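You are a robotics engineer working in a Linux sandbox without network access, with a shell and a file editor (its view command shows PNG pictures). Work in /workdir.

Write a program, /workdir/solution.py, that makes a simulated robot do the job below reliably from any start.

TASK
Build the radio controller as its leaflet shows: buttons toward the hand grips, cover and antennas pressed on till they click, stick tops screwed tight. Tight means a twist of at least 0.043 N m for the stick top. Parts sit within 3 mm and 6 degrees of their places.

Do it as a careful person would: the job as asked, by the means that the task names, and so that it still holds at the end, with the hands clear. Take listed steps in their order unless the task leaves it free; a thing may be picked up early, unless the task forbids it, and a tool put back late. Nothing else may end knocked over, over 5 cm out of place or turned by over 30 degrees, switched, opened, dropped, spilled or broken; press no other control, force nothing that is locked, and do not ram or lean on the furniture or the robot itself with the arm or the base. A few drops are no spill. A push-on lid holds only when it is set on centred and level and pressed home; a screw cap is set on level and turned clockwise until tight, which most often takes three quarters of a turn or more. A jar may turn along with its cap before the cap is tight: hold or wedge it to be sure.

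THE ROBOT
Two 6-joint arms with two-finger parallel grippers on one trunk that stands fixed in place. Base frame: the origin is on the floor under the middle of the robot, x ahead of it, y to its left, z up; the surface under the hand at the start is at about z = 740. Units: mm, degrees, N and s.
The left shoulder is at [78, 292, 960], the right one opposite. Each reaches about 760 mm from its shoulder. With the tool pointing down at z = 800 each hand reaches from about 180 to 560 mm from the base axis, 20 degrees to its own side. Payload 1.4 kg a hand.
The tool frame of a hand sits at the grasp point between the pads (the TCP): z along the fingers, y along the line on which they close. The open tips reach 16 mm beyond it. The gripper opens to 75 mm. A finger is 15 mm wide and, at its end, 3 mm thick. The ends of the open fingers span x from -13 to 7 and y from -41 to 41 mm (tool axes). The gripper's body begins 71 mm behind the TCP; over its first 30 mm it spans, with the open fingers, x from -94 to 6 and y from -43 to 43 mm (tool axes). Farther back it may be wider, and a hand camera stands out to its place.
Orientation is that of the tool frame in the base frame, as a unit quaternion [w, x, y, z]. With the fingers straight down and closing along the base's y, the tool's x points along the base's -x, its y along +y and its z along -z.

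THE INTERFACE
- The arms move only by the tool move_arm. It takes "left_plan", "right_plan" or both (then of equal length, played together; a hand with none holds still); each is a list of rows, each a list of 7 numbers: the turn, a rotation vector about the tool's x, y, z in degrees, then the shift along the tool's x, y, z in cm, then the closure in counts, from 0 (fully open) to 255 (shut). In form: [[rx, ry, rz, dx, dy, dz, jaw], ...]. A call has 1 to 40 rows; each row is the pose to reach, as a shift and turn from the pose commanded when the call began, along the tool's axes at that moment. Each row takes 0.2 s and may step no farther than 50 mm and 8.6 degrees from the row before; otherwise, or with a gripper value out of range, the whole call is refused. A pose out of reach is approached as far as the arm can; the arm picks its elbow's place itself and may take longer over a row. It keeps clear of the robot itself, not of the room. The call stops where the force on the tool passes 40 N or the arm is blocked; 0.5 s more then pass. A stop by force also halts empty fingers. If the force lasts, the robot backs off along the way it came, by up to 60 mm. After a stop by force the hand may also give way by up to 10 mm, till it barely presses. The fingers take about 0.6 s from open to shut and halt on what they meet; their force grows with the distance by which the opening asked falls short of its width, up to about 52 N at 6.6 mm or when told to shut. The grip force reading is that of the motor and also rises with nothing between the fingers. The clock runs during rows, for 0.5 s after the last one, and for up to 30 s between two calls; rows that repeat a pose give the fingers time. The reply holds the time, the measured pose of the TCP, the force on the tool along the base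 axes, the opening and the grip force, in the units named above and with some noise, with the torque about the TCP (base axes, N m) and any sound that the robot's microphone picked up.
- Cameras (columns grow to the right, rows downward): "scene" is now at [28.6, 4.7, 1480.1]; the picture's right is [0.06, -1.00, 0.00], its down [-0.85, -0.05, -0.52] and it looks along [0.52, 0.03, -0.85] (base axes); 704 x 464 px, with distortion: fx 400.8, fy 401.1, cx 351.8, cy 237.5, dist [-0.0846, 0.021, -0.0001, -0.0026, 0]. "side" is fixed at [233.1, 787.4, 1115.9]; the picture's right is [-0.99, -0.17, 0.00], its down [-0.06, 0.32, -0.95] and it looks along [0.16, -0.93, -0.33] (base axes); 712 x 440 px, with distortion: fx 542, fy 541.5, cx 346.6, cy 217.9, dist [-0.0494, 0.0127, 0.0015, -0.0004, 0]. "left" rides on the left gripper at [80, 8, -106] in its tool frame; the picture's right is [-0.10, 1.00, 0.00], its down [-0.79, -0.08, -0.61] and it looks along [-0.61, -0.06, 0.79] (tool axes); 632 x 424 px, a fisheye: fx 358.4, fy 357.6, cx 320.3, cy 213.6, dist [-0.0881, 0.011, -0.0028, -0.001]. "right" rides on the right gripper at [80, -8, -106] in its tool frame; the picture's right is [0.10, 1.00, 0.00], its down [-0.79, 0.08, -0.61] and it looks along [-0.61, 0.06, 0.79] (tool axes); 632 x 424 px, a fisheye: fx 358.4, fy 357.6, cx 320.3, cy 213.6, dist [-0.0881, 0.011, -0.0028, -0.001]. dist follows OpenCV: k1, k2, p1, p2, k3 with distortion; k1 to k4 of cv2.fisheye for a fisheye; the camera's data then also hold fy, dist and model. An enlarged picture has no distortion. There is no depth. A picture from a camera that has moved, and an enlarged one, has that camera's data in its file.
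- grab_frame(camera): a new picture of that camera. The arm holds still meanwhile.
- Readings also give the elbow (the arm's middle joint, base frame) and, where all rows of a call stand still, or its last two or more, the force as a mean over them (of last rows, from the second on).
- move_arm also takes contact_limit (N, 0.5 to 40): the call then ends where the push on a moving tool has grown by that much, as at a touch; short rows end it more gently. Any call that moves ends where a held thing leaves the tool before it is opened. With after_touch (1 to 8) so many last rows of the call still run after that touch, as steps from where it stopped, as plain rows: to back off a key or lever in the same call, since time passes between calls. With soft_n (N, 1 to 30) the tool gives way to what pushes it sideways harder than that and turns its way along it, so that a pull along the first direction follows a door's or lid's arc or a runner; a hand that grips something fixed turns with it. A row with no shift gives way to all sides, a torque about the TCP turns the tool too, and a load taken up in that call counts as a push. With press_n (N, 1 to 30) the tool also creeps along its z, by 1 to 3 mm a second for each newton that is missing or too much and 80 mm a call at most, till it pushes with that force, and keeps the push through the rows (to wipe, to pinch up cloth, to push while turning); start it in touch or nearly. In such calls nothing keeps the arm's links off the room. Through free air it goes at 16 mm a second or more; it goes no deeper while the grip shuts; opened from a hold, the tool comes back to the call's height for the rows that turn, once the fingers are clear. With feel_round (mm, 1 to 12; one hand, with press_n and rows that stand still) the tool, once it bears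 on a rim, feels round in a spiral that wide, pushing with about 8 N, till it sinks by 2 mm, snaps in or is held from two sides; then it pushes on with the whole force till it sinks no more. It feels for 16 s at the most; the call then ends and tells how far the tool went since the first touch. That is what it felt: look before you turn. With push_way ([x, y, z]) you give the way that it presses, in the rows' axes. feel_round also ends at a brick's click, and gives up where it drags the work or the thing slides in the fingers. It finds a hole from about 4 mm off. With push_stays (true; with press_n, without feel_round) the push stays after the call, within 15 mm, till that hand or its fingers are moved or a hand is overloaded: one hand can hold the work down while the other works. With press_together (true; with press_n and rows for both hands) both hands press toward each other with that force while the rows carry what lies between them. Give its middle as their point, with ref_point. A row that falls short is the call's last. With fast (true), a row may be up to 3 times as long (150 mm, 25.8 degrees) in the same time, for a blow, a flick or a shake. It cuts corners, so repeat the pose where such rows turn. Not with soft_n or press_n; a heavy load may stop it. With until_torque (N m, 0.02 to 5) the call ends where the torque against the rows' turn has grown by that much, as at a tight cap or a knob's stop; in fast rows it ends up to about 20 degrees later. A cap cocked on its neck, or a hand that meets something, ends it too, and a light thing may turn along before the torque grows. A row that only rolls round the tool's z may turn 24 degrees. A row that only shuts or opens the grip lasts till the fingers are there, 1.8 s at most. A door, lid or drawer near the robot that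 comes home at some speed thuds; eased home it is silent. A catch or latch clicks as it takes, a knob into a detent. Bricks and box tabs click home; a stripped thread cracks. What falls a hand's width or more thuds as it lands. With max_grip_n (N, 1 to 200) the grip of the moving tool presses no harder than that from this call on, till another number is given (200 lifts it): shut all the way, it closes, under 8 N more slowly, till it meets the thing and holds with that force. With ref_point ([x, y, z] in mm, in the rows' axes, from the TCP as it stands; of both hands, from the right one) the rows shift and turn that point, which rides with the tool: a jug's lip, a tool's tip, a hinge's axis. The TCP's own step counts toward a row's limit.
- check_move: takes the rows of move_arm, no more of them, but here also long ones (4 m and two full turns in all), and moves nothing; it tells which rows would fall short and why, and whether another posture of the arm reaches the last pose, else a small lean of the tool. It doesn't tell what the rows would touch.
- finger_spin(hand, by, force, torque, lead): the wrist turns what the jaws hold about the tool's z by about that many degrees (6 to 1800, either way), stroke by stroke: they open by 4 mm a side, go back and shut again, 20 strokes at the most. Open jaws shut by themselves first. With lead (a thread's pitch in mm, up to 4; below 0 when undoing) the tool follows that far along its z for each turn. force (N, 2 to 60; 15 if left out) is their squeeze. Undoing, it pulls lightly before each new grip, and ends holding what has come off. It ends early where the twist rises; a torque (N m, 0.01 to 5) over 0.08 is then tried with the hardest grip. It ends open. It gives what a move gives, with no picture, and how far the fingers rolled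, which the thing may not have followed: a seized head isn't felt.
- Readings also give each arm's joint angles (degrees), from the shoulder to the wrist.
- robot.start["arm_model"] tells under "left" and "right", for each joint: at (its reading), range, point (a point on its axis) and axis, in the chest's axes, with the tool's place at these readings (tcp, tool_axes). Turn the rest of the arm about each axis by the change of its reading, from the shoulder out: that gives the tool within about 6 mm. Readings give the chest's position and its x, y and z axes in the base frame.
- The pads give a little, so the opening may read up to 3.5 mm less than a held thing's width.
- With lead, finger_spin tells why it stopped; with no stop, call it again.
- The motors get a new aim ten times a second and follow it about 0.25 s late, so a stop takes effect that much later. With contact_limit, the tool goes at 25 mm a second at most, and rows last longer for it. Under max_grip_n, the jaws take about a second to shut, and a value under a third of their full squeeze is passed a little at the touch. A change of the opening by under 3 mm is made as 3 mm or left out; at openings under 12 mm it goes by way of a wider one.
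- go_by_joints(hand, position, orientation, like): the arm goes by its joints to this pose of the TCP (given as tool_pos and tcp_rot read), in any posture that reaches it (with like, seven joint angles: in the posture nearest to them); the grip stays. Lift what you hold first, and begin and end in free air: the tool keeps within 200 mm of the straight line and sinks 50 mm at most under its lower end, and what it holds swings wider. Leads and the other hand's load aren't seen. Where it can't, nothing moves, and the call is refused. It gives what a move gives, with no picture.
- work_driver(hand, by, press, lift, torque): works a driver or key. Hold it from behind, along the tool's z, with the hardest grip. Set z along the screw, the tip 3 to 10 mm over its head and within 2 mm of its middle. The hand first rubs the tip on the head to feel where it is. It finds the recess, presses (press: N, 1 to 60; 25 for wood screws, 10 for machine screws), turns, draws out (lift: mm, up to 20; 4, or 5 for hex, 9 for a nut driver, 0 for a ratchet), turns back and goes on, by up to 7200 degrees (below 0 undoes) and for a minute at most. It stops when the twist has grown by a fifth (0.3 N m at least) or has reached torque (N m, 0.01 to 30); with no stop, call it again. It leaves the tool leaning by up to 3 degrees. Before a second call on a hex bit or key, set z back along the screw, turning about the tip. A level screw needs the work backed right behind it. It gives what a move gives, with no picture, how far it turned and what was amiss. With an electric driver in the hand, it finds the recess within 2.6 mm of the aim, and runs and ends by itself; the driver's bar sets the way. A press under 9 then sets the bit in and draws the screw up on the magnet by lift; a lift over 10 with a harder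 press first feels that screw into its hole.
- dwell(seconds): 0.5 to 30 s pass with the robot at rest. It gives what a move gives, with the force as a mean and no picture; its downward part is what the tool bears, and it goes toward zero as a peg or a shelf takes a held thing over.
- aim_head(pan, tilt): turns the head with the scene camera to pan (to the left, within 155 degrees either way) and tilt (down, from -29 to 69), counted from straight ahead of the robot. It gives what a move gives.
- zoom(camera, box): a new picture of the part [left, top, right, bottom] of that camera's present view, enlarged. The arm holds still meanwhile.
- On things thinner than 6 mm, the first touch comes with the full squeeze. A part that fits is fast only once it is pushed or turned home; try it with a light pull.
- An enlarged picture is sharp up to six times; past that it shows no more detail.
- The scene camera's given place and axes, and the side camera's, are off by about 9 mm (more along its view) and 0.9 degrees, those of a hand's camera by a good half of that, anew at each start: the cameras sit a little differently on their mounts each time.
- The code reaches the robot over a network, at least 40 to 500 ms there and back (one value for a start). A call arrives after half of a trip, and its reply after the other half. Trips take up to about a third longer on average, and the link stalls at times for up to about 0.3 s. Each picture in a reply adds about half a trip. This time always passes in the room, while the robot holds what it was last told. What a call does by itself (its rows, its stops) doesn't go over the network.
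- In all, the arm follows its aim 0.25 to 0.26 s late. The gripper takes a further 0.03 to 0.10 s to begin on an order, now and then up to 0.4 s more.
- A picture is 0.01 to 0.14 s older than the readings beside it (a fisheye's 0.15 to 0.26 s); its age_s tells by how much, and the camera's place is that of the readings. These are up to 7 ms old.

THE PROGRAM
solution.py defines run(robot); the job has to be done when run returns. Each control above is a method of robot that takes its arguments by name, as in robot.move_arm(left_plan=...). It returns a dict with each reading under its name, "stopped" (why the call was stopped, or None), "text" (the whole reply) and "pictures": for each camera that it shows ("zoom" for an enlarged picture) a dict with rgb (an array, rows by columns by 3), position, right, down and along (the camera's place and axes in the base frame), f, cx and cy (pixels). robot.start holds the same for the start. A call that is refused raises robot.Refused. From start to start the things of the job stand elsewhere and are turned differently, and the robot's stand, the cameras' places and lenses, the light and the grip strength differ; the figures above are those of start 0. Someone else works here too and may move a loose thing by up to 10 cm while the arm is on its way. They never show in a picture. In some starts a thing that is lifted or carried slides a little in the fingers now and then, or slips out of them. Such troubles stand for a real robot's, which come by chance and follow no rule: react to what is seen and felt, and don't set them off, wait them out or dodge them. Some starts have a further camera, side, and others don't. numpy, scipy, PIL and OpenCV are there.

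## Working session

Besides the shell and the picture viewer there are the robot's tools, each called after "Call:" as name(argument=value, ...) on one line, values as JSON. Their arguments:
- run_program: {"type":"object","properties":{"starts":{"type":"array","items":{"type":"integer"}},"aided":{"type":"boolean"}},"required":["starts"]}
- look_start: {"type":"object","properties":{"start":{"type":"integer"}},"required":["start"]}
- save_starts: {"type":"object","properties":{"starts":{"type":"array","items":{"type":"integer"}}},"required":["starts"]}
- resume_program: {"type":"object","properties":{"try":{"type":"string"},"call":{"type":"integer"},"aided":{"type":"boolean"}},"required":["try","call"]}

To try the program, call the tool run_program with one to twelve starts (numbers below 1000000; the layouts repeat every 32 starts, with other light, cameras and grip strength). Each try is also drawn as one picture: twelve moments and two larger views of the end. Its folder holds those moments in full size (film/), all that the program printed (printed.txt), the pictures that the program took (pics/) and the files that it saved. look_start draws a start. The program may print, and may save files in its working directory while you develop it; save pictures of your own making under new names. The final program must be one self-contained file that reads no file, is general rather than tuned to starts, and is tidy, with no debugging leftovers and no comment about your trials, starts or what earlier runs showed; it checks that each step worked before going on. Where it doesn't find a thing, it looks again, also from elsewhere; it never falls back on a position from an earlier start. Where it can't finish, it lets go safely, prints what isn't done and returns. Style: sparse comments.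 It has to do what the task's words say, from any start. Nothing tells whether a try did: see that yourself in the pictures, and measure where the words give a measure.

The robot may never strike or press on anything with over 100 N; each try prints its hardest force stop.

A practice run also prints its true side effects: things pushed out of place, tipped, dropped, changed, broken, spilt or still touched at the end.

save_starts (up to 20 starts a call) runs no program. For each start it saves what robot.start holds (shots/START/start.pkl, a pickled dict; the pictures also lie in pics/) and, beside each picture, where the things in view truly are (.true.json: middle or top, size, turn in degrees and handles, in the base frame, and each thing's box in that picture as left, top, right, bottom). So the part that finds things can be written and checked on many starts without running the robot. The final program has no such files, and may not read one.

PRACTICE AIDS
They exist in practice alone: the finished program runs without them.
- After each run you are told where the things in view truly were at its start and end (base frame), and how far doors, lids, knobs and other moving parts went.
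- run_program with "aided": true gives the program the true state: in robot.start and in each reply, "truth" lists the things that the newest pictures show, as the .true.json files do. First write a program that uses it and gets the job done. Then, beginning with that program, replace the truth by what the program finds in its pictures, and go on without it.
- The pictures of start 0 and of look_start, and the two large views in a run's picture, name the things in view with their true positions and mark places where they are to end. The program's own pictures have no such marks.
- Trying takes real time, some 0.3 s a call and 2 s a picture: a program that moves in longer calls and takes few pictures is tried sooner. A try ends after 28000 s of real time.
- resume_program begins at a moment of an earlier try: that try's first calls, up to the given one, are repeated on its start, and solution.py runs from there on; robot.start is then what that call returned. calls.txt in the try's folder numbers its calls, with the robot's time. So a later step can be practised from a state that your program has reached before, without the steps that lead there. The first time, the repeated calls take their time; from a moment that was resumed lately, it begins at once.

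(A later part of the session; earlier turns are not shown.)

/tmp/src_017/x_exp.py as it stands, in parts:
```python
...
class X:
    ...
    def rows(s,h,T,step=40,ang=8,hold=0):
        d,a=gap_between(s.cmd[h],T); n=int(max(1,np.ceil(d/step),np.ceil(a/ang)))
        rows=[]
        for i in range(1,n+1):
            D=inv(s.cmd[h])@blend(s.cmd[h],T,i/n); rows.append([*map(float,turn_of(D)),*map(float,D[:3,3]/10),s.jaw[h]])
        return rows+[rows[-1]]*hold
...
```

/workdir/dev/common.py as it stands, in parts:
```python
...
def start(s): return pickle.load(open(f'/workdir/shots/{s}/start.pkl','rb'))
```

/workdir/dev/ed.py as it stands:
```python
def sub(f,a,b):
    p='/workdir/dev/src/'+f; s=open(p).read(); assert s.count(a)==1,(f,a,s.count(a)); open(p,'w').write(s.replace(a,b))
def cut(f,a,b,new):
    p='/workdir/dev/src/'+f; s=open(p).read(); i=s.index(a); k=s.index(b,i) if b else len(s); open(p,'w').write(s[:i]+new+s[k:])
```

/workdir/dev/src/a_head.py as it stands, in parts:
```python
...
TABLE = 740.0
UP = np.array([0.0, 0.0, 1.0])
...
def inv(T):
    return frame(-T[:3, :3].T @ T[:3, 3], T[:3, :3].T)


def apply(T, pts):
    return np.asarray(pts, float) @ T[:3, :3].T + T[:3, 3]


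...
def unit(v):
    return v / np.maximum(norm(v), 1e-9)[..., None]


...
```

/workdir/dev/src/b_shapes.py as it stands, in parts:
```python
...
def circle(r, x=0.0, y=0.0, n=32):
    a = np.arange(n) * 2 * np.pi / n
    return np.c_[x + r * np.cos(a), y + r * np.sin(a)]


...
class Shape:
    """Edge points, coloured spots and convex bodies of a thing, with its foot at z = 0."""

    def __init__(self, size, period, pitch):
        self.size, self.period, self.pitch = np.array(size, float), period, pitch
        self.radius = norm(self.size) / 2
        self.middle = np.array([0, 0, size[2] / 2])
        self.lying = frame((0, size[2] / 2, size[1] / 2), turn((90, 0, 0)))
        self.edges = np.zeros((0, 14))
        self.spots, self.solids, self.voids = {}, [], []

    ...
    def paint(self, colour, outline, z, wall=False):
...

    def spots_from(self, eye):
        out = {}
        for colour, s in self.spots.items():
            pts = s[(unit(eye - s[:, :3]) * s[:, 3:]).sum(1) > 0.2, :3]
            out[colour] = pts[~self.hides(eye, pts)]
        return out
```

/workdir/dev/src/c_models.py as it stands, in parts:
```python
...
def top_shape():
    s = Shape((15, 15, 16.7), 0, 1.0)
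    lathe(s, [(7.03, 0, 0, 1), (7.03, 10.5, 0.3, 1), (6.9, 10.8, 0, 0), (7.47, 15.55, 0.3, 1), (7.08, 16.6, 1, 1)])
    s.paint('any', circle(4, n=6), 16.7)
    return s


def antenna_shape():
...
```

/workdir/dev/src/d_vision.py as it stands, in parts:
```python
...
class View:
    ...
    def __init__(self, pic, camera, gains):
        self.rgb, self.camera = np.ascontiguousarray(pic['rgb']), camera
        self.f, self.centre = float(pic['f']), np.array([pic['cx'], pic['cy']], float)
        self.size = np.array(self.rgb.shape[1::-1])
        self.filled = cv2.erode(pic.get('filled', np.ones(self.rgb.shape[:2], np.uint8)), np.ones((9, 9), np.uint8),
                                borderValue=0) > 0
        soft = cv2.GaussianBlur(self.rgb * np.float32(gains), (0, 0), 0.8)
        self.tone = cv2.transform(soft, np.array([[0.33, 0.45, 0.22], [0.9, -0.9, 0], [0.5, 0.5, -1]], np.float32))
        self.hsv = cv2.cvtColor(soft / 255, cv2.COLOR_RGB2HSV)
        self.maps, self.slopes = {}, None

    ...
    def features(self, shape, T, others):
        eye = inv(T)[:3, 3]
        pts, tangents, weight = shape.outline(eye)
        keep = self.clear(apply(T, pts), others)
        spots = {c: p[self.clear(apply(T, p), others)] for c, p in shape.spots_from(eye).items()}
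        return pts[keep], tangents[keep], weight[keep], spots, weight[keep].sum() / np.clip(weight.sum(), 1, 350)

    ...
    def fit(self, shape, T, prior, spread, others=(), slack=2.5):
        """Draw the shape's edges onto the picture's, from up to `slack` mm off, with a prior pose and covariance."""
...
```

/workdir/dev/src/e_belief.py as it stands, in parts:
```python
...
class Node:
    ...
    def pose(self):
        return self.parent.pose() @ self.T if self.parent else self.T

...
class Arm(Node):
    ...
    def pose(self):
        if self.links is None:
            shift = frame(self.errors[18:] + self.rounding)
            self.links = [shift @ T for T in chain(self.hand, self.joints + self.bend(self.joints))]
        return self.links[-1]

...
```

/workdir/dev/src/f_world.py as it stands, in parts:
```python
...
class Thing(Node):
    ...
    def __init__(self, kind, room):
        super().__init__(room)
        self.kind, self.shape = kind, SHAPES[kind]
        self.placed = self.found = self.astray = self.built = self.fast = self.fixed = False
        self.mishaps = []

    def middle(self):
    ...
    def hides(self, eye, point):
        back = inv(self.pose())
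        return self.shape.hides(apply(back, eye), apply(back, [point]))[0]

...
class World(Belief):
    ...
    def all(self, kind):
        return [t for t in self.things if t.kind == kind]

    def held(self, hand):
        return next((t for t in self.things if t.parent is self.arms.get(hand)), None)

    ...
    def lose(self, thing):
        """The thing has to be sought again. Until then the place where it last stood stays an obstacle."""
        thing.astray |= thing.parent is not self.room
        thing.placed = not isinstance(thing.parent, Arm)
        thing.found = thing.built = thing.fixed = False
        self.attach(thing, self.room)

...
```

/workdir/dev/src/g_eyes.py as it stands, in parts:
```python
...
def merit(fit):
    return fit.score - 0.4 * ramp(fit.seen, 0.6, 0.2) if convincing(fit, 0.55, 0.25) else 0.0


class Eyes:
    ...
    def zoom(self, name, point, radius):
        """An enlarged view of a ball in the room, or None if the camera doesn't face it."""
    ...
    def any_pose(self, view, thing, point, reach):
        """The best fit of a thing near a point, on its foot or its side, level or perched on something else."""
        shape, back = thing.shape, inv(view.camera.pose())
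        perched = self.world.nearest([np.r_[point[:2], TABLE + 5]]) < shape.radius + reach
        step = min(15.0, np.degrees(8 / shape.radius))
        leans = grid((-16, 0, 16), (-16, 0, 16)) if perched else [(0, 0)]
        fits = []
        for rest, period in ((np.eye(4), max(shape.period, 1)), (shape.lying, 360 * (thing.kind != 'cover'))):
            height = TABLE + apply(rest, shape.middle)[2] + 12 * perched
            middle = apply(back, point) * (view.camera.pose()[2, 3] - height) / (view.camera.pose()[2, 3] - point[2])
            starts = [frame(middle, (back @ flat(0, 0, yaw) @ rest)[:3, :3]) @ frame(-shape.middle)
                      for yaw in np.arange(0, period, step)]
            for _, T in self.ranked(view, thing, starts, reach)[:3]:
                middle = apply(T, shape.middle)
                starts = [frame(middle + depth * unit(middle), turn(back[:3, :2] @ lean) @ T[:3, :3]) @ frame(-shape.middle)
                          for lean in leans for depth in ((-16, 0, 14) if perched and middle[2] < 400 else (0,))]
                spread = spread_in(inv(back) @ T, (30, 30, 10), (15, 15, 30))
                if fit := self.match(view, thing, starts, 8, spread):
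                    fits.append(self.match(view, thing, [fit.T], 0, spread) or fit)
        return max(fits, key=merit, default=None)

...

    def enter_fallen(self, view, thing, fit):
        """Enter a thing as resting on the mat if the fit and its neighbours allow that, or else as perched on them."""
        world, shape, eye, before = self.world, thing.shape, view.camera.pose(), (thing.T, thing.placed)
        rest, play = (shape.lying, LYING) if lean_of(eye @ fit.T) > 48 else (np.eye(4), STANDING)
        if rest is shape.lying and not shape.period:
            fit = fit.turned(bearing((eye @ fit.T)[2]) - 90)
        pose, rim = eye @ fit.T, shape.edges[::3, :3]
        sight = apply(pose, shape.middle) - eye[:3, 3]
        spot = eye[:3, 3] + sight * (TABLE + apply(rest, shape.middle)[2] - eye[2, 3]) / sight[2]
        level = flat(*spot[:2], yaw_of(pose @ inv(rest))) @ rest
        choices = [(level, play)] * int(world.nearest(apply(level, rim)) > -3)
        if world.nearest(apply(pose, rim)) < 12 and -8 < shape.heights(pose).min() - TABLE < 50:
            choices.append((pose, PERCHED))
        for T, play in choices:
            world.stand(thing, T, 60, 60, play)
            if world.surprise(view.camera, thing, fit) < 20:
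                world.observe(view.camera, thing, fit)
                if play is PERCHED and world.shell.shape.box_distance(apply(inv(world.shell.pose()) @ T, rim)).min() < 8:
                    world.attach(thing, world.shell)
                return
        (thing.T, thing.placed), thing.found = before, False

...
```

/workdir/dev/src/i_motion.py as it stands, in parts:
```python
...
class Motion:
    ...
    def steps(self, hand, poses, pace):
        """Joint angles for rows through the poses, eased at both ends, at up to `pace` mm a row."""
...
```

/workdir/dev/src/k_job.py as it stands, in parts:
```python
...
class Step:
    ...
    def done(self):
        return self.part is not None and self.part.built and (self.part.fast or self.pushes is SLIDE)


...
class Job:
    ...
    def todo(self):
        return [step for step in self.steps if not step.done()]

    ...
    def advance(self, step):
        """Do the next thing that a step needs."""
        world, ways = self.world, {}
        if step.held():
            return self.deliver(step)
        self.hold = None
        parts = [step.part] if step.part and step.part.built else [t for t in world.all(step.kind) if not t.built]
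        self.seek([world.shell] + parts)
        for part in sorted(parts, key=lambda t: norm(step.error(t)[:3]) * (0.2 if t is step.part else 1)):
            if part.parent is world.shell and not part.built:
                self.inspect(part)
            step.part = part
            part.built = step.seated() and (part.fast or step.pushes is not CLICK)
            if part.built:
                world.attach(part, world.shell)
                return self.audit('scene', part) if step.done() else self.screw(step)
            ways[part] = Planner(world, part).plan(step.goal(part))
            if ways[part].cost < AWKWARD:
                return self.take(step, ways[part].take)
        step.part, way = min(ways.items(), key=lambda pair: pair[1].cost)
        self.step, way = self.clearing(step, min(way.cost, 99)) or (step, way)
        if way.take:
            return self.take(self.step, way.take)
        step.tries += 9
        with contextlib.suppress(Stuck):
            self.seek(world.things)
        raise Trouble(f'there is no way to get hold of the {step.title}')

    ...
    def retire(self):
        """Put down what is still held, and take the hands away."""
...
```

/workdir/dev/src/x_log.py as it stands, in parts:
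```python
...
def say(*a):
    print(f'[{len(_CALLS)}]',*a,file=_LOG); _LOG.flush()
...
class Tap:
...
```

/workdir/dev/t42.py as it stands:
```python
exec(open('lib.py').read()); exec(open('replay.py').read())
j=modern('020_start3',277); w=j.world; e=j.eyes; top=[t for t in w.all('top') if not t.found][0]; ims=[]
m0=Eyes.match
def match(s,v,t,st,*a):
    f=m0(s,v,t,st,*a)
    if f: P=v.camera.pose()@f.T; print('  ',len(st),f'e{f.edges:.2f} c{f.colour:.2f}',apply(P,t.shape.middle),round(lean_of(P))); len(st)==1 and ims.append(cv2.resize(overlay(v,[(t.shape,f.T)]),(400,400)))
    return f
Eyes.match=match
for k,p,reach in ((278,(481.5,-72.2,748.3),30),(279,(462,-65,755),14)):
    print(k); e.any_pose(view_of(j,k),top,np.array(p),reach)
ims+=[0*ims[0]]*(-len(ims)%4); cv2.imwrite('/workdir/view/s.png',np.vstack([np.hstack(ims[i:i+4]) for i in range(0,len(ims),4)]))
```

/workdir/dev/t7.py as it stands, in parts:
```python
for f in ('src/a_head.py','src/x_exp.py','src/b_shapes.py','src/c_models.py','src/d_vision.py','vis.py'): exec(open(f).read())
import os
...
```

View /workdir/view/s.png

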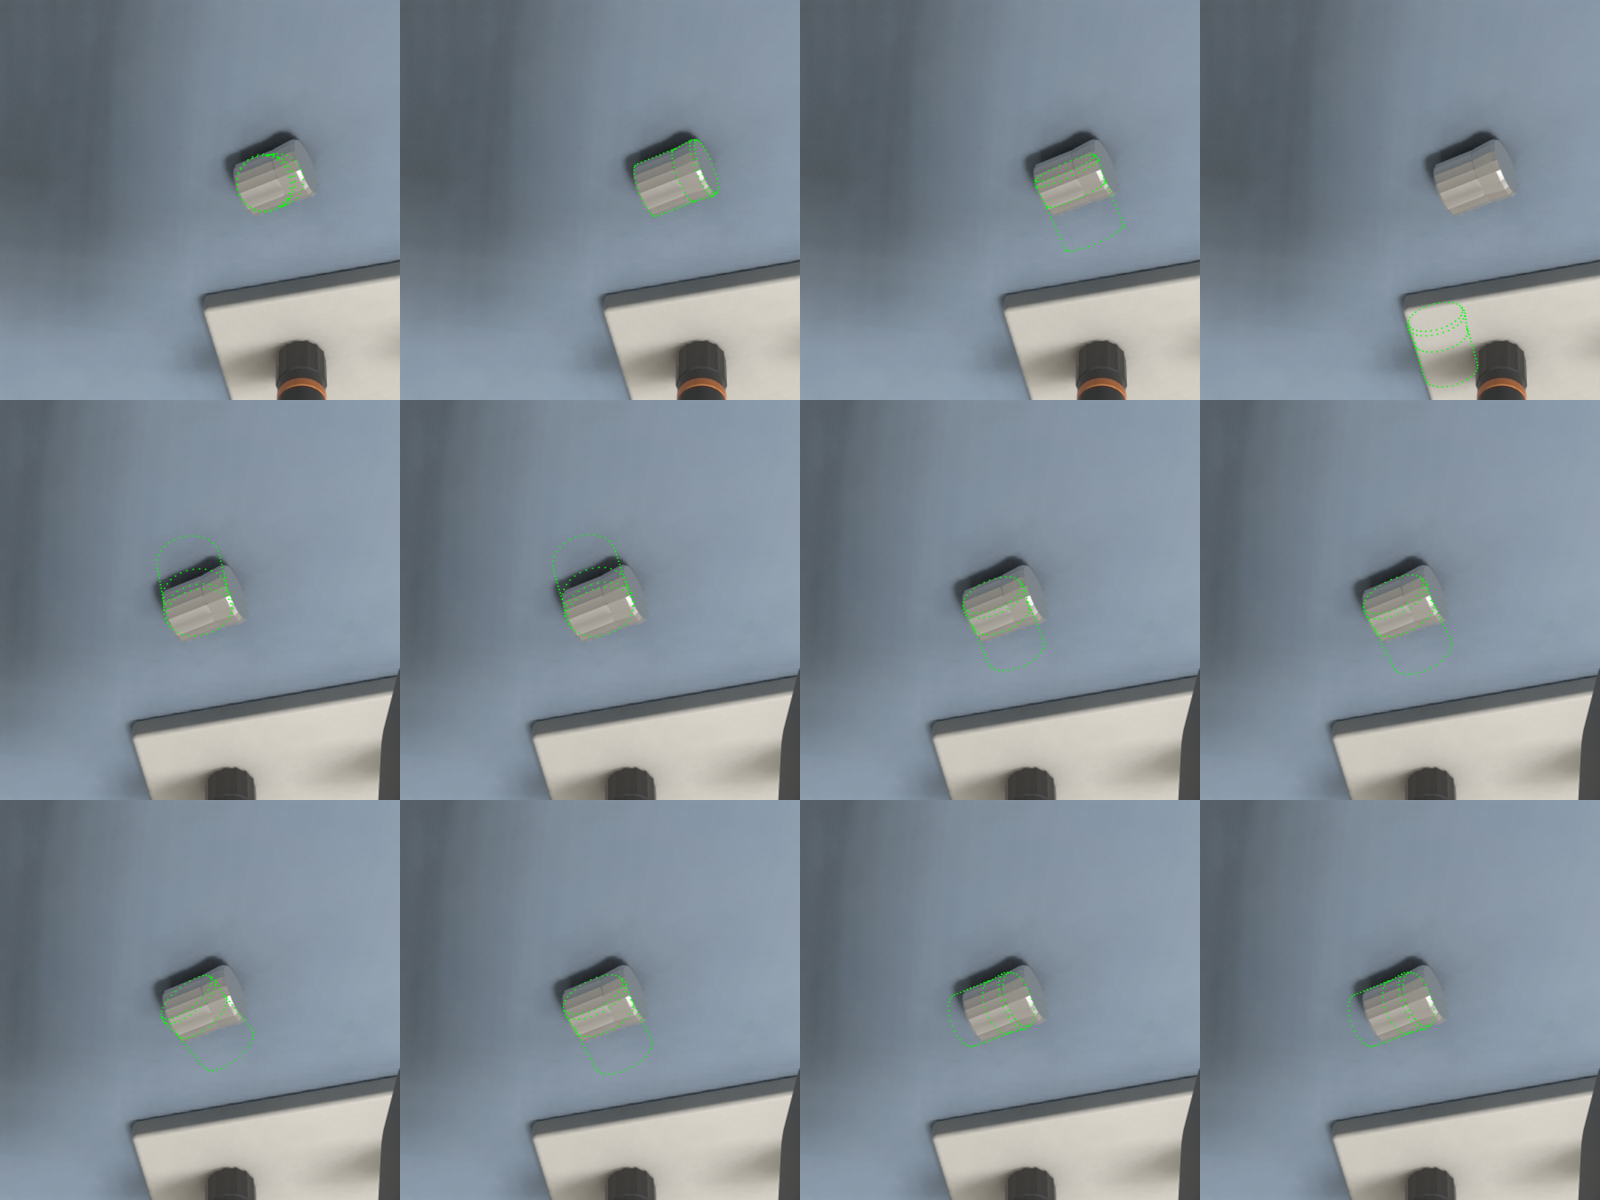

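```bash
cd /workdir/dev; grep -n "spots_from" src/*.py *.py | cut -c1-150; python3 - <<'E'
from ed import *
sub('b_shapes.py',"""    def spots_from(self, eye):
        out = {}
        for colour, s in self.spots.items():
            pts = s[(unit(eye - s[:, :3]) * s[:, 3:]).sum(1) > 0.2, :3]
""",'''    def spots_from(self, eye, up):
        """Coloured spots that show from eye. Shiny faces mirror the mat unless they face up."""
        out = {}
        for colour, s in self.spots.items():
            s = s[s[:, 3:] @ up > 0.6] if self.shiny else s
            pts = s[(unit(eye - s[:, :3]) * s[:, 3:]).sum(1) > 0.2, :3]
''')
sub('b_shapes.py',"""    def __init__(self, size, period, pitch):
        self.size, self.period, self.pitch = np.array(size, float), period, pitch""","""    def __init__(self, size, period, pitch, shiny=False):
        self.size, self.period, self.pitch, self.shiny = np.array(size, float), period, pitch, shiny""")
sub('c_models.py',"s = Shape((15, 15, 16.7), 0, 1.0)","s = Shape((15, 15, 16.7), 0, 1.0, shiny=True)")
sub('c_models.py',"""    s.paint('any', circle(4, n=6), 16.7)
""","""    s.paint('any', circle(4, n=6), 16.7)
    for z in (3, 13):
        s.paint('any', circle(7.6, n=10), z, wall=True)
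""")
sub('d_vision.py',"        eye = inv(T)[:3, 3]\n","        eye, up = inv(T)[:3, 3], self.up @ T[:3, :3]\n")
sub('d_vision.py',"shape.spots_from(eye)","shape.spots_from(eye, up)")
sub('d_vision.py',"self.rgb, self.camera = np.ascontiguousarray(pic['rgb']), camera","self.rgb, self.camera, self.up = np.ascontiguousarray(pic['rgb']), camera, camera.pose()[2, :3]")
sub('f_world.py',"        self.mishaps = []\n","        self.mishaps, self.vain_looks = [], 0\n")
cut('g_eyes.py',"        fits = []\n        for point, reach","    def enter_fallen",'''        fits, need = [], max(1.2 - 0.015 * thing.vain_looks, 1.05)
        for point, reach in [(np.r_[last[:2], min(last[2], TABLE + 25)], 30)] + [(p, 14) for p in spots[:3]]:
            close = self.zoom(name, point, shape.radius + reach + 4)
            if merit(fit := close and self.any_pose(close, thing, point, reach)) > need:
                behind = apply(eye, 1.2 * apply(fit.T, shape.middle))
                fits += [fit] * all(t.kind != thing.kind or not t.hides(eye[:3, 3], behind) for t in known)
        if fits:
            self.enter_fallen(view, thing, max(fits, key=merit))
        thing.vain_looks = 0 if thing.found else thing.vain_looks + 1

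''')
sub('k_job.py',"""        step.tries += 9
""","""        step.tries += 6
        if step.part.astray:
            world.lose(step.part)
""")
E
cat > src/x_sab.py <<'E'


import random
_JOB=[]; _i0=Job.__init__
def _i1(s,r): _i0(s,r); _JOB.append(s)
Job.__init__=_i1
class Saboteur:
    KINDS=('red','blue','battery','module','cover','top','antenna')
    def __init__(s,r): s._r=r; s.start=r.start; s.Refused=r.Refused; s.t=0; s.due=None; s.done=collections.Counter(); s.rng=random.Random(str(r.start['left_force'])+str(r.start['right_moment'])+'a')
    def __getattr__(s,n): return getattr(s._r,n)
    def move_arm(s,**k):
        h='left' if 'left_plan' in k else 'right'; rows=k[h+'_plan']; j=_JOB[0]; part=j.world.held(h)
        if part and rows[0][6]==255 and not s.done[part] and part.kind in s.KINDS:
            if s.due is None: s.due=s.t+s.rng.uniform(1.0,6.5)
            n=max(0,int((s.due-s.t)/0.2))
            if n<len(rows):
                s.done[part]+=1; s.due=None; jaw=int(255*(1-(j.world.arms[h].gap+6)/75))
                new=rows[:n]+[list(rows[min(i,len(rows)-1)][:6])+[jaw] for i in range(n,n+3)]
                s._r.move_arm(**{h+'_plan':new}); r=dict(s._r.move_arm(**{h+'_plan':[[0,0,0,0,0,0,255]]*2})); s.t=r['t']
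                r['stopped']='SABOTAGE '+part.kind; return r
        else: s.due=None
        r=s._r.move_arm(**k); s.t=r['t']; return r
def _screw(s,step):
    globals()['THREAD']=0.0; step.part.fast=True
Job.screw=_screw
_a0=Job.assemble
def _a1(s):
    while s.todo():
        try: _a0(s)
        except Stuck as e:
            say('GAVE UP',s.step.title,e); print('GAVE UP',s.step.title,e); s.retire(); st=s.todo()[0]; s.steps.remove(st)
            p=min([t for t in s.world.all(st.kind) if not t.built],key=lambda t:(t.found,not t.astray)); p.kind='junk'; p.built=True
            if not p.found: s.world.things.remove(p)
Job.assemble=_a1
_p0=print
def print(*a,**k):
    if k or 'GAVE' in a[0] or 'done' in a[0] or 'built' in a[0] or 'Error' in a[0]: _p0(*a,**k)
_run=run
def run(robot):
    try: _run(Tap(Saboteur(robot)) if not hasattr(robot,'upto') else Tap(robot))
    except Exception: say(traceback.format_exc()); print('Error',traceback.format_exc().splitlines()[-1])
E
python3 t42.py; ./mk.sh src/x_log.py src/x_sab.py
```

```text
src/b_shapes.py:128:    def spots_from(self, eye):
src/d_vision.py:97:        spots = {c: p[self.clear(apply(T, p), others)] for c, p in shape.spots_from(eye).items()}
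sol_020.py:281:    def spots_from(self, eye):
sol_020.py:584:        spots = {c: p[self.clear(apply(T, p), others)] for c, p in shape.spots_from(eye).items()}
278
   27 e0.31 c1.00 [470.18 -60.02 739.35] 30
   1 e0.32 c1.00 [472.22 -58.58 735.12] 30
   27 e0.75 c1.00 [464.35 -62.36 747.99] 88
   1 e0.75 c1.00 [464.33 -62.38 748.04] 88
   27 e0.64 c1.00 [465.32 -61.81 746.09] 92
   1 e0.64 c1.00 [465.3  -61.83 746.14] 92
   27 e0.51 c1.00 [507.25 -42.4  749.3 ] 87
   1 e0.55 c1.00 [506.6  -43.85 751.73] 77
279
   1 e0.29 c1.00 [447.62 -77.33 777.82] 17
   1 e0.29 c1.00 [445.78 -78.88 781.82] 19
   1 e0.75 c0.91 [464.27 -62.39 748.08] 88
   1 e0.75 c0.91 [464.26 -62.4  748.1 ] 88
   1 e0.62 c0.94 [465.23 -61.86 746.23] 93
   1 e0.62 c0.94 [465.31 -61.81 746.06] 93
   1 e0.34 c0.97 [464.5  -62.91 746.17] 83
   1 e0.38 c1.00 [464.46 -62.81 746.48] 84
2327 ../solution.py
```

Call:
run_program(starts=[0,4,5,6,7,8,11,14,16,17,23,22], aided=true)

```text
start 0: the program ran to its end; ended at 506 s after 374 calls; force stops 0; side effects: none; picture: runs/021_start0/film.png
truly, at the start (base frame, mm): controller shell middle [408.0, 98.0, 752.0], turned -43.0 degrees; red stick gimbal middle [551.0, 103.0, 762.0], turned -38.0 degrees; blue stick gimbal middle [468.0, 183.0, 762.0], turned -127.0 degrees; yellow controller battery middle [575.0, -44.0, 750.0], turned -7.0 degrees; orange radio module middle [612.0, -120.0, 753.0], turned 82.0 degrees; stick top middle [521.0, -103.0, 749.0], turned 122.0 degrees; stick top middle [280.0, 57.0, 749.0], turned -152.0 degrees; white face cover middle [401.0, -92.0, 747.0], turned -47.0 degrees; black rod antenna middle [613.0, 14.0, 790.0], turned -36.0 degrees; black rod antenna middle [657.0, -18.0, 790.0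], turned -36.0 degrees; radio controller leaflet middle [599.0, 308.0, 873.0], turned -52.0 degrees; brass thumb nut middle [232.0, 458.0, 746.0], turned -45.0 degrees; brass thumb nut middle [278.0, 504.0, 746.0], turned -45.0 degrees; antenna peg strip middle [635.0, -2.0, 748.0], turned -36.0 degrees
truly, at the end (base frame, mm): controller shell middle [407.0, 98.0, 752.0], turned -43.0 degrees; red stick gimbal middle [376.0, 133.0, 767.0], turned -133.0 degrees; blue stick gimbal middle [443.0, 69.0, 767.0], turned -133.0 degrees; yellow controller battery middle [410.0, 101.0, 755.0], turned -43.0 degrees; orange radio module middle [439.0, 132.0, 758.0], turned 137.0 degrees; stick top middle [443.0, 69.0, 794.0], turned 137.0 degrees; stick top middle [376.0, 133.0, 794.0], turned -2.0 degrees; white face cover middle [410.0, 101.0, 763.0], turned -43.0 degrees; black rod antenna middle [400.0, 169.0, 798.0], turned -21.0 degrees; black rod antenna middle [478.0, 95.0, 798.0], turned -66.0 degrees; brass thumb nut middle [232.0, 458.0, 746.0], turned -45.0 degrees; brass thumb nut middle [278.0, 504.0, 746.0], turned -45.0 degrees; red dust cap middle [331.0, 557.0, 747.0], turned -45.0 degrees; orange cell grid middle [151.0, 554.0, 744.0], turned -45.0 degrees; radio controller leaflet middle [599.0, 308.0, 873.0], turned -52.0 degrees; blue contact board middle [228.0, 631.0, 744.0], turned -45.0 degrees
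The controller is built.

start 4: the program ran to its end; ended at 487 s after 416 calls; force stops 0; side effects: none; picture: runs/021_start4/film.png
truly, at the start (base frame, mm): controller shell middle [382.0, 143.0, 752.0], turned 99.0 degrees; red stick gimbal middle [220.0, 202.0, 762.0], turned 139.0 degrees; blue stick gimbal middle [240.0, 348.0, 762.0], turned 24.0 degrees; yellow controller battery middle [617.0, 62.0, 750.0], turned -76.0 degrees; orange radio module middle [494.0, -56.0, 753.0], turned -50.0 degrees; stick top middle [478.0, -98.0, 749.0], turned 131.0 degrees; stick top middle [398.0, -77.0, 749.0], turned 74.0 degrees; white face cover middle [234.0, 63.0, 747.0], turned -35.0 degrees; black rod antenna middle [513.0, 28.0, 790.0], turned -36.0 degrees; black rod antenna middle [557.0, -3.0, 790.0], turned -36.0 degrees; radio controller leaflet middle [573.0, 330.0, 873.0], turned -47.0 degrees; antenna peg strip middle [535.0, 12.0, 748.0], turned -36.0 degrees; brass thumb nut middle [196.0, 494.0, 746.0], turned -45.0 degrees; brass thumb nut middle [242.0, 540.0, 746.0], turned -45.0 degrees; red dust cap middle [295.0, 593.0, 747.0], turned -45.0 degrees
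truly, at the end (base frame, mm): controller shell middle [381.0, 143.0, 752.0], turned 99.0 degrees; red stick gimbal middle [386.0, 97.0, 767.0], turned -171.0 degrees; blue stick gimbal middle [371.0, 188.0, 767.0], turned 9.0 degrees; yellow controller battery middle [379.0, 142.0, 755.0], turned -81.0 degrees; orange radio module middle [336.0, 136.0, 758.0], turned 99.0 degrees; stick top middle [371.0, 188.0, 794.0], turned 71.0 degrees; stick top middle [386.0, 97.0, 794.0], turned 105.0 degrees; white face cover middle [378.0, 142.0, 763.0], turned 99.0 degrees; black rod antenna middle [344.0, 82.0, 798.0], turned -126.0 degrees; black rod antenna middle [328.0, 189.0, 798.0], turned -36.0 degrees; brass thumb nut middle [196.0, 494.0, 746.0], turned -45.0 degrees; brass thumb nut middle [242.0, 540.0, 746.0], turned -45.0 degrees; red dust cap middle [295.0, 593.0, 747.0], turned -45.0 degrees; radio controller leaflet middle [573.0, 330.0, 873.0], turned -47.0 degrees; orange cell grid middle [115.0, 589.0, 744.0], turned -45.0 degrees; blue contact board middle [193.0, 667.0, 744.0], turned -45.0 degrees
The controller is built.

start 5: the program ran to its end; ended at 455 s after 392 calls; force stops 0; side effects: none; picture: runs/021_start5/film.png
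truly, at the start (base frame, mm): controller shell middle [450.0, 53.0, 752.0], turned -71.0 degrees; red stick gimbal middle [296.0, 251.0, 762.0], turned -101.0 degrees; blue stick gimbal middle [394.0, 245.0, 762.0], turned 172.0 degrees; yellow controller battery middle [297.0, 148.0, 750.0], turned -152.0 degrees; orange radio module middle [645.0, -201.0, 753.0], turned -122.0 degrees; stick top middle [689.0, -86.0, 749.0], turned 145.0 degrees; stick top middle [299.0, -27.0, 749.0], turned 71.0 degrees; white face cover middle [530.0, -157.0, 747.0], turned 145.0 degrees; black rod antenna middle [589.0, -9.0, 790.0], turned -54.0 degrees; black rod antenna middle [621.0, -53.0, 790.0], turned -54.0 degrees; brass thumb nut middle [267.0, 423.0, 746.0], turned -45.0 degrees; antenna peg strip middle [605.0, -31.0, 748.0], turned -54.0 degrees; brass thumb nut middle [313.0, 469.0, 746.0], turned -45.0 degrees; radio controller leaflet middle [702.0, 129.0, 873.0], turned -48.0 degrees
truly, at the end (base frame, mm): controller shell middle [450.0, 52.0, 752.0], turned -71.0 degrees; red stick gimbal middle [438.0, 97.0, 767.0], turned -161.0 degrees; blue stick gimbal middle [468.0, 10.0, 767.0], turned -161.0 degrees; yellow controller battery middle [453.0, 53.0, 755.0], turned -71.0 degrees; orange radio module middle [493.0, 67.0, 758.0], turned 109.0 degrees; stick top middle [468.0, 10.0, 794.0], turned 145.0 degrees; stick top middle [438.0, 97.0, 794.0], turned 101.0 degrees; white face cover middle [453.0, 53.0, 763.0], turned -71.0 degrees; black rod antenna middle [476.0, 119.0, 798.0], turned -24.0 degrees; black rod antenna middle [511.0, 16.0, 798.0], turned -99.0 degrees; brass thumb nut middle [267.0, 423.0, 746.0], turned -45.0 degrees;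 brass thumb nut middle [313.0, 469.0, 746.0], turned -45.0 degrees; orange cell grid middle [186.0, 518.0, 744.0], turned -45.0 degrees; red dust cap middle [366.0, 522.0, 747.0], turned -45.0 degrees; blue contact board middle [264.0, 596.0, 744.0], turned -45.0 degrees; grey pack lid middle [327.0, 660.0, 748.0], turned -45.0 degrees
The controller is built.

start 6: the program ran to its end; ended at 525 s after 368 calls; force stops 0; side effects: none; picture: runs/021_start6/film.png
truly, at the start (base frame, mm): controller shell middle [465.0, 121.0, 752.0], turned 63.0 degrees; red stick gimbal middle [304.0, 313.0, 762.0], turned -127.0 degrees; blue stick gimbal middle [304.0, 193.0, 762.0], turned 18.0 degrees; yellow controller battery middle [543.0, -79.0, 750.0], turned -86.0 degrees; orange radio module middle [462.0, -128.0, 753.0], turned -37.0 degrees; stick top middle [369.0, 212.0, 749.0], turned 64.0 degrees; stick top middle [638.0, -156.0, 749.0], turned 10.0 degrees; white face cover middle [378.0, 4.0, 747.0], turned -47.0 degrees; black rod antenna middle [579.0, 49.0, 790.0], turned -68.0 degrees; black rod antenna middle [599.0, -1.0, 790.0], turned -68.0 degrees; antenna peg strip middle [589.0, 24.0, 748.0], turned -68.0 degrees; radio controller leaflet middle [614.0, 338.0, 873.0], turned -53.0 degrees; brass thumb nut middle [267.0, 494.0, 746.0], turned -45.0 degrees; brass thumb nut middle [313.0, 540.0, 746.0], turned -45.0 degrees
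truly, at the end (base frame, mm): controller shell middle [466.0, 121.0, 752.0], turned 63.0 degrees; red stick gimbal middle [443.0, 81.0, 767.0], turned -27.0 degrees; blue stick gimbal middle [484.0, 163.0, 767.0], turned -27.0 degrees; yellow controller battery middle [464.0, 122.0, 755.0], turned -117.0 degrees; orange radio module middle [425.0, 141.0, 758.0], turned 63.0 degrees; stick top middle [443.0, 81.0, 794.0], turned 51.0 degrees; stick top middle [484.0, 163.0, 794.0], turned -4.0 degrees; white face cover middle [463.0, 122.0, 763.0], turned 63.0 degrees; black rod antenna middle [400.0, 94.0, 798.0], turned -54.0 degrees; black rod antenna middle [450.0, 190.0, 798.0], turned -22.0 degrees; brass thumb nut middle [267.0, 494.0, 746.0], turned -45.0 degrees; brass thumb nut middle [313.0, 540.0, 746.0], turned -45.0 degrees; orange cell grid middle [186.0, 589.0, 744.0], turned -45.0 degrees; red dust cap middle [366.0, 593.0, 747.0], turned -45.0 degrees; radio controller leaflet middle [614.0, 338.0, 873.0], turned -53.0 degrees; blue contact board middle [263.0, 667.0, 744.0], turned -45.0 degrees
The controller is built.

start 7: the program ran to its end; ended at 506 s after 394 calls; force stops 0; side effects: none; picture: runs/021_start7/film.png
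truly, at the start (base frame, mm): controller shell middle [487.0, 36.0, 752.0], turned 28.0 degrees; red stick gimbal middle [414.0, 156.0, 762.0], turned 45.0 degrees; blue stick gimbal middle [292.0, 152.0, 762.0], turned 47.0 degrees; yellow controller battery middle [512.0, -125.0, 750.0], turned 80.0 degrees; orange radio module middle [732.0, -102.0, 753.0], turned 157.0 degrees; stick top middle [686.0, -28.0, 749.0], turned -15.0 degrees; stick top middle [512.0, -230.0, 749.0], turned 118.0 degrees; white face cover middle [348.0, -58.0, 747.0], turned -49.0 degrees; black rod antenna middle [589.0, -61.0, 790.0], turned -33.0 degrees; black rod antenna middle [634.0, -91.0, 790.0], turned -33.0 degrees; brass thumb nut middle [267.0, 423.0, 746.0], turned -45.0 degrees; brass thumb nut middle [313.0, 469.0, 746.0], turned -45.0 degrees; orange cell grid middle [186.0, 518.0, 744.0], turned -45.0 degrees; red dust cap middle [366.0, 522.0, 747.0], turned -45.0 degrees; blue contact board middle [264.0, 596.0, 744.0], turned -45.0 degrees; grey pack lid middle [327.0, 660.0, 748.0], turned -45.0 degrees
truly, at the end (base frame, mm): controller shell middle [486.0, 48.0, 752.0], turned 37.0 degrees; red stick gimbal middle [448.0, 24.0, 767.0], turned 127.0 degrees; blue stick gimbal middle [521.0, 78.0, 767.0], turned 37.0 degrees; yellow controller battery middle [485.0, 51.0, 755.0], turned 37.0 degrees; orange radio module middle [459.0, 86.0, 758.0], turned -143.0 degrees; stick top middle [448.0, 24.0, 794.0], turned -171.0 degrees; stick top middle [521.0, 78.0, 794.0], turned 174.0 degrees; white face cover middle [485.0, 51.0, 763.0], turned 37.0 degrees; black rod antenna middle [416.0, 53.0, 798.0], turned 50.0 degrees; black rod antenna middle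 [502.0, 118.0, 798.0], turned -18.0 degrees; brass thumb nut middle [267.0, 423.0, 746.0], turned -45.0 degrees; brass thumb nut middle [313.0, 469.0, 746.0], turned -45.0 degrees; orange cell grid middle [186.0, 518.0, 744.0], turned -45.0 degrees; red dust cap middle [366.0, 522.0, 747.0], turned -45.0 degrees; blue contact board middle [264.0, 596.0, 744.0], turned -45.0 degrees; grey pack lid middle [327.0, 660.0, 748.0], turned -45.0 degrees
The controller is built.

start 8: the program ran to its end; ended at 378 s after 337 calls; force stops 0; side effects: none; picture: runs/021_start8/film.png
truly, at the start (base frame, mm): controller shell middle [433.0, -385.0, 752.0], turned 81.0 degrees; red stick gimbal middle [350.0, -172.0, 762.0], turned -133.0 degrees; blue stick gimbal middle [439.0, -50.0, 762.0], turned 69.0 degrees; yellow controller battery middle [304.0, -419.0, 750.0], turned -118.0 degrees; orange radio module middle [499.0, -554.0, 753.0], turned 126.0 degrees; stick top middle [229.0, -346.0, 749.0], turned -4.0 degrees; stick top middle [443.0, -649.0, 749.0], turned 48.0 degrees; white face cover middle [221.0, -449.0, 747.0], turned 86.0 degrees; black rod antenna middle [359.0, -523.0, 790.0], turned -94.0 degrees; black rod antenna middle [355.0, -577.0, 790.0], turned -94.0 degrees; brass thumb nut middle [488.0, 60.0, 746.0], turned -90.0 degrees; antenna peg strip middle [357.0, -550.0, 748.0], turned -94.0 degrees; brass thumb nut middle [553.0, 60.0, 746.0], turned -90.0 degrees; orange cell grid middle [498.0, 185.0, 744.0], turned -90.0 degrees; red dust cap middle [628.0, 60.0, 747.0], turned -90.0 degrees; blue contact board middle [608.0, 185.0, 744.0], turned -90.0 degrees
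truly, at the end (base frame, mm): controller shell middle [433.0, -386.0, 752.0], turned 81.0 degrees; red stick gimbal middle [423.0, -430.0, 767.0], turned 171.0 degrees; blue stick gimbal middle [438.0, -340.0, 767.0], turned 81.0 degrees; yellow controller battery middle [430.0, -385.0, 755.0], turned -99.0 degrees; orange radio module middle [388.0, -378.0, 758.0], turned 81.0 degrees; stick top middle [423.0, -430.0, 794.0], turned -124.0 degrees; stick top middle [438.0, -340.0, 794.0], turned 78.0 degrees; white face cover middle [430.0, -385.0, 763.0], turned 81.0 degrees; black rod antenna middle [379.0, -431.0, 798.0], turned 71.0 degrees; black rod antenna middle [396.0, -325.0, 798.0], turned -79.0 degrees; antenna peg strip middle [357.0, -550.0, 748.0], turned -94.0 degrees; orange cell grid middle [498.0, 185.0, 744.0], turned -90.0 degrees; brass thumb nut middle [488.0, 60.0, 746.0], turned -90.0 degrees; pack case middle [548.0, 335.0, 793.0], turned -90.0 degrees; purple cell middle [492.0, 498.0, 780.0], turned 10.0 degrees; brass thumb nut middle [553.0, 60.0, 746.0], turned -90.0 degrees
The controller is built.

start 11: the program ran to its end; ended at 438 s after 384 calls; force stops 0; side effects: none; picture: runs/021_start11/film.png
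truly, at the start (base frame, mm): controller shell middle [427.0, 155.0, 752.0], turned -43.0 degrees; red stick gimbal middle [311.0, 334.0, 762.0], turned 44.0 degrees; blue stick gimbal middle [258.0, 157.0, 762.0], turned 30.0 degrees; yellow controller battery middle [512.0, 64.0, 750.0], turned 123.0 degrees; orange radio module middle [483.0, 238.0, 753.0], turned 139.0 degrees; stick top middle [593.0, -28.0, 749.0], turned 37.0 degrees; stick top middle [403.0, -61.0, 749.0], turned 64.0 degrees; white face cover middle [327.0, 47.0, 747.0], turned -52.0 degrees; black rod antenna middle [606.0, 55.0, 790.0], turned -39.0 degrees; black rod antenna middle [648.0, 21.0, 790.0], turned -39.0 degrees; radio controller leaflet middle [595.0, 387.0, 873.0], turned -35.0 degrees; brass thumb nut middle [232.0, 529.0, 746.0], turned -45.0 degrees; antenna peg strip middle [627.0, 38.0, 748.0], turned -39.0 degrees; brass thumb nut middle [278.0, 575.0, 746.0], turned -45.0 degrees
truly, at the end (base frame, mm): controller shell middle [427.0, 155.0, 752.0], turned -43.0 degrees; red stick gimbal middle [395.0, 189.0, 767.0], turned -43.0 degrees; blue stick gimbal middle [462.0, 126.0, 767.0], turned 137.0 degrees; yellow controller battery middle [429.0, 158.0, 755.0], turned 137.0 degrees; orange radio module middle [458.0, 189.0, 758.0], turned 137.0 degrees; stick top middle [462.0, 126.0, 794.0], turned 52.0 degrees; stick top middle [395.0, 189.0, 794.0], turned -131.0 degrees; white face cover middle [429.0, 158.0, 763.0], turned -43.0 degrees; black rod antenna middle [418.0, 226.0, 798.0], turned -113.0 degrees; black rod antenna middle [497.0, 153.0, 798.0], turned 51.0 degrees; brass thumb nut middle [232.0, 529.0, 746.0], turned -45.0 degrees; brass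 thumb nut middle [278.0, 575.0, 746.0], turned -45.0 degrees; radio controller leaflet middle [595.0, 387.0, 873.0], turned -35.0 degrees; red dust cap middle [331.0, 628.0, 747.0], turned -45.0 degrees; orange cell grid middle [150.0, 624.0, 744.0], turned -45.0 degrees; blue contact board middle [228.0, 702.0, 744.0], turned -45.0 degrees
The controller is built.

start 14: the program ran to its end; ended at 488 s after 371 calls; force stops 0; side effects: none; picture: runs/021_start14/film.png
truly, at the start (base frame, mm): controller shell middle [491.0, 23.0, 752.0], turned -47.0 degrees; red stick gimbal middle [290.0, 138.0, 762.0], turned -140.0 degrees; blue stick gimbal middle [371.0, 127.0, 762.0], turned 132.0 degrees; yellow controller battery middle [339.0, 74.0, 750.0], turned 33.0 degrees; orange radio module middle [663.0, -149.0, 753.0], turned 36.0 degrees; stick top middle [437.0, -141.0, 749.0], turned 97.0 degrees; stick top middle [483.0, -137.0, 749.0], turned 22.0 degrees; white face cover middle [353.0, -51.0, 747.0], turned -34.0 degrees; black rod antenna middle [594.0, -55.0, 790.0], turned -62.0 degrees; black rod antenna middle [619.0, -103.0, 790.0], turned -62.0 degrees; radio controller leaflet middle [596.0, 258.0, 873.0], turned -60.0 degrees; antenna peg strip middle [607.0, -79.0, 748.0], turned -62.0 degrees; brass thumb nut middle [267.0, 423.0, 746.0], turned -45.0 degrees; brass thumb nut middle [313.0, 469.0, 746.0], turned -45.0 degrees
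truly, at the end (base frame, mm): controller shell middle [491.0, 23.0, 752.0], turned -47.0 degrees; red stick gimbal middle [462.0, 58.0, 767.0], turned -137.0 degrees; blue stick gimbal middle [525.0, -9.0, 767.0], turned 133.0 degrees; yellow controller battery middle [493.0, 25.0, 755.0], turned -47.0 degrees; orange radio module middle [524.0, 54.0, 758.0], turned -47.0 degrees; stick top middle [525.0, -9.0, 794.0], turned 113.0 degrees; stick top middle [462.0, 58.0, 794.0], turned 67.0 degrees; white face cover middle [493.0, 25.0, 763.0], turned -47.0 degrees; black rod antenna middle [487.0, 93.0, 798.0], turned -62.0 degrees; black rod antenna middle [562.0, 15.0, 798.0], turned -77.0 degrees; brass thumb nut middle [267.0, 423.0, 746.0], turned -45.0 degrees; brass thumb nut middle [313.0, 469.0, 746.0], turned -45.0 degrees; orange cell grid middle [186.0, 518.0, 744.0], turned -45.0 degrees; red dust cap middle [366.0, 522.0, 747.0], turned -45.0 degrees; blue contact board middle [264.0, 596.0, 744.0], turned -45.0 degrees; radio controller leaflet middle [596.0, 258.0, 873.0], turned -60.0 degrees
The controller is built.

start 16: the program ran to its end; ended at 470 s after 356 calls; force stops 0; side effects: none; picture: runs/021_start16/film.png
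truly, at the start (base frame, mm): controller shell middle [399.0, 141.0, 752.0], turned -156.0 degrees; red stick gimbal middle [292.0, 476.0, 762.0], turned -48.0 degrees; blue stick gimbal middle [232.0, 301.0, 762.0], turned -131.0 degrees; yellow controller battery middle [535.0, 82.0, 750.0], turned 101.0 degrees; orange radio module middle [419.0, -122.0, 753.0], turned -50.0 degrees; stick top middle [248.0, 235.0, 749.0], turned -73.0 degrees; stick top middle [488.0, -164.0, 749.0], turned 99.0 degrees; white face cover middle [287.0, 37.0, 747.0], turned -52.0 degrees; black rod antenna middle [471.0, 16.0, 790.0], turned -77.0 degrees; black rod antenna middle [483.0, -37.0, 790.0], turned -77.0 degrees; antenna peg strip middle [477.0, -10.0, 748.0], turned -77.0 degrees; radio controller leaflet middle [570.0, 307.0, 873.0], turned -49.0 degrees; brass thumb nut middle [161.0, 529.0, 746.0], turned -45.0 degrees; brass thumb nut middle [207.0, 575.0, 746.0], turned -45.0 degrees
truly, at the end (base frame, mm): controller shell middle [399.0, 141.0, 752.0], turned -156.0 degrees; red stick gimbal middle [442.0, 157.0, 767.0], turned -66.0 degrees; blue stick gimbal middle [358.0, 120.0, 767.0], turned 24.0 degrees; yellow controller battery middle [400.0, 139.0, 755.0], turned 24.0 degrees; orange radio module middle [418.0, 99.0, 758.0], turned 24.0 degrees; stick top middle [442.0, 157.0, 794.0], turned -118.0 degrees; stick top middle [358.0, 120.0, 794.0], turned 160.0 degrees; white face cover middle [400.0, 138.0, 763.0], turned -156.0 degrees; black rod antenna middle [467.0, 122.0, 798.0], turned -107.0 degrees; black rod antenna middle [369.0, 77.0, 798.0], turned 149.0 degrees; brass thumb nut middle [161.0, 529.0, 746.0], turned -45.0 degrees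; brass thumb nut middle [207.0, 575.0, 746.0], turned -45.0 degrees; radio controller leaflet middle [570.0, 307.0, 873.0], turned -49.0 degrees; red dust cap middle [260.0, 628.0, 747.0], turned -45.0 degrees; antenna peg strip middle [477.0, -10.0, 748.0], turned -77.0 degrees; orange cell grid middle [80.0, 624.0, 744.0], turned -45.0 degrees
The controller is built.

start 17: the program ran to its end; ended at 423 s after 342 calls; force stops 0; side effects: none; picture: runs/021_start17/film.png
truly, at the start (base frame, mm): controller shell middle [432.0, 164.0, 752.0], turned 120.0 degrees; red stick gimbal middle [407.0, 335.0, 762.0], turned -75.0 degrees; blue stick gimbal middle [209.0, 270.0, 762.0], turned -30.0 degrees; yellow controller battery middle [479.0, -139.0, 750.0], turned -135.0 degrees; orange radio module middle [574.0, 117.0, 753.0], turned 12.0 degrees; stick top middle [247.0, 158.0, 749.0], turned 53.0 degrees; stick top middle [268.0, 108.0, 749.0], turned 64.0 degrees; white face cover middle [362.0, 5.0, 747.0], turned 143.0 degrees; black rod antenna middle [521.0, 42.0, 790.0], turned -76.0 degrees; black rod antenna middle [534.0, -10.0, 790.0], turned -76.0 degrees; brass thumb nut middle [232.0, 529.0, 746.0], turned -45.0 degrees; antenna peg strip middle [527.0, 16.0, 748.0], turned -76.0 degrees; brass thumb nut middle [278.0, 575.0, 746.0], turned -45.0 degrees; radio controller leaflet middle [608.0, 382.0, 873.0], turned -55.0 degrees; red dust cap middle [331.0, 628.0, 747.0], turned -45.0 degrees; orange cell grid middle [150.0, 624.0, 744.0], turned -45.0 degrees
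truly, at the end (base frame, mm): controller shell middle [432.0, 164.0, 752.0], turned 119.0 degrees; red stick gimbal middle [452.0, 122.0, 767.0], turned 29.0 degrees; blue stick gimbal middle [407.0, 203.0, 767.0], turned 29.0 degrees; yellow controller battery middle [429.0, 163.0, 755.0], turned -61.0 degrees; orange radio module middle [392.0, 141.0, 758.0], turned -61.0 degrees; stick top middle [407.0, 203.0, 794.0], turned -69.0 degrees; stick top middle [452.0, 122.0, 794.0], turned 108.0 degrees; white face cover middle [429.0, 162.0, 763.0], turned 119.0 degrees; black rod antenna middle [418.0, 94.0, 798.0], turned -76.0 degrees; black rod antenna middle [365.0, 188.0, 798.0], turned -76.0 degrees; brass thumb nut middle [232.0, 529.0, 746.0], turned -45.0 degrees; brass thumb nut middle [278.0, 575.0, 746.0], turned -45.0 degrees; red dust cap middle [331.0, 628.0, 747.0], turned -45.0 degrees; radio controller leaflet middle [608.0, 382.0, 873.0], turned -55.0 degrees; orange cell grid middle [150.0, 624.0, 744.0], turned -45.0 degrees; blue contact board middle [228.0, 702.0, 744.0], turned -45.0 degrees
The controller is built.

start 23: the program ran to its end; ended at 492 s after 355 calls; force stops 0; side effects: none; picture: runs/021_start23/film.png
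truly, at the start (base frame, mm): controller shell middle [425.0, -209.0, 752.0], turned -74.0 degrees; red stick gimbal middle [393.0, -67.0, 762.0], turned 117.0 degrees; blue stick gimbal middle [331.0, 6.0, 762.0], turned 17.0 degrees; yellow controller battery middle [427.0, -501.0, 750.0], turned -64.0 degrees; orange radio module middle [257.0, -319.0, 753.0], turned 117.0 degrees; stick top middle [324.0, -443.0, 749.0], turned -57.0 degrees; stick top middle [271.0, -378.0, 749.0], turned 72.0 degrees; white face cover middle [278.0, -196.0, 747.0], turned -101.0 degrees; black rod antenna middle [385.0, -367.0, 790.0], turned -82.0 degrees; black rod antenna middle [393.0, -421.0, 790.0], turned -82.0 degrees; antenna peg strip middle [389.0, -394.0, 748.0], turned -82.0 degrees; brass thumb nut middle [538.0, 210.0, 746.0], turned -90.0 degrees; radio controller leaflet middle [691.0, -247.0, 873.0], turned -104.0 degrees
truly, at the end (base frame, mm): controller shell middle [432.0, -208.0, 752.0], turned -70.0 degrees; red stick gimbal middle [419.0, -164.0, 767.0], turned -70.0 degrees; blue stick gimbal middle [451.0, -250.0, 767.0], turned 110.0 degrees; yellow controller battery middle [435.0, -207.0, 755.0], turned -70.0 degrees; orange radio module middle [475.0, -193.0, 758.0], turned 110.0 degrees; stick top middle [451.0, -250.0, 794.0], turned 146.0 degrees; stick top middle [419.0, -164.0, 794.0], turned -178.0 degrees; white face cover middle [435.0, -207.0, 763.0], turned -70.0 degrees; black rod antenna middle [456.0, -142.0, 798.0], turned -62.0 degrees; black rod antenna middle [494.0, -243.0, 798.0], turned -126.0 degrees; antenna peg strip middle [389.0, -394.0, 748.0], turned -82.0 degrees; brass thumb nut middle [538.0, 210.0, 746.0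], turned -90.0 degrees; orange cell grid middle [548.0, 335.0, 744.0], turned -90.0 degrees; brass thumb nut middle [603.0, 210.0, 746.0], turned -90.0 degrees
The controller is built.

start 22: the program ran to its end; ended at 466 s after 420 calls; force stops 0; side effects: none; picture: runs/021_start22/film.png
truly, at the start (base frame, mm): controller shell middle [400.0, 154.0, 752.0], turned -41.0 degrees; red stick gimbal middle [239.0, 221.0, 762.0], turned 152.0 degrees; blue stick gimbal middle [542.0, 81.0, 762.0], turned 54.0 degrees; yellow controller battery middle [521.0, -86.0, 750.0], turned -50.0 degrees; orange radio module middle [623.0, -36.0, 753.0], turned -46.0 degrees; stick top middle [469.0, -26.0, 749.0], turned 52.0 degrees; stick top middle [635.0, 10.0, 749.0], turned 175.0 degrees; white face cover middle [282.0, 69.0, 747.0], turned 113.0 degrees; black rod antenna middle [501.0, 28.0, 790.0], turned -47.0 degrees; black rod antenna middle [538.0, -12.0, 790.0], turned -47.0 degrees; antenna peg strip middle [520.0, 8.0, 748.0], turned -47.0 degrees; radio controller leaflet middle [621.0, 258.0, 873.0], turned -38.0 degrees
truly, at the end (base frame, mm): controller shell middle [400.0, 154.0, 752.0], turned -41.0 degrees; red stick gimbal middle [367.0, 186.0, 767.0], turned 49.0 degrees; blue stick gimbal middle [436.0, 126.0, 767.0], turned 49.0 degrees; yellow controller battery middle [401.0, 156.0, 755.0], turned -42.0 degrees; orange radio module middle [430.0, 188.0, 758.0], turned -41.0 degrees; stick top middle [367.0, 186.0, 794.0], turned 142.0 degrees; stick top middle [436.0, 126.0, 794.0], turned 146.0 degrees; white face cover middle [401.0, 156.0, 763.0], turned -42.0 degrees; black rod antenna middle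 [470.0, 153.0, 798.0], turned 103.0 degrees; black rod antenna middle [389.0, 224.0, 798.0], turned -151.0 degrees; brass thumb nut middle [161.0, 529.0, 746.0], turned -45.0 degrees; brass thumb nut middle [207.0, 575.0, 746.0], turned -45.0 degrees; radio controller leaflet middle [621.0, 258.0, 873.0], turned -38.0 degrees; red dust cap middle [260.0, 628.0, 747.0], turned -45.0 degrees; antenna peg strip middle [520.0, 8.0, 748.0], turned -47.0 degrees; orange cell grid middle [80.0, 624.0, 744.0], turned -45.0 degrees
The controller is built.
```

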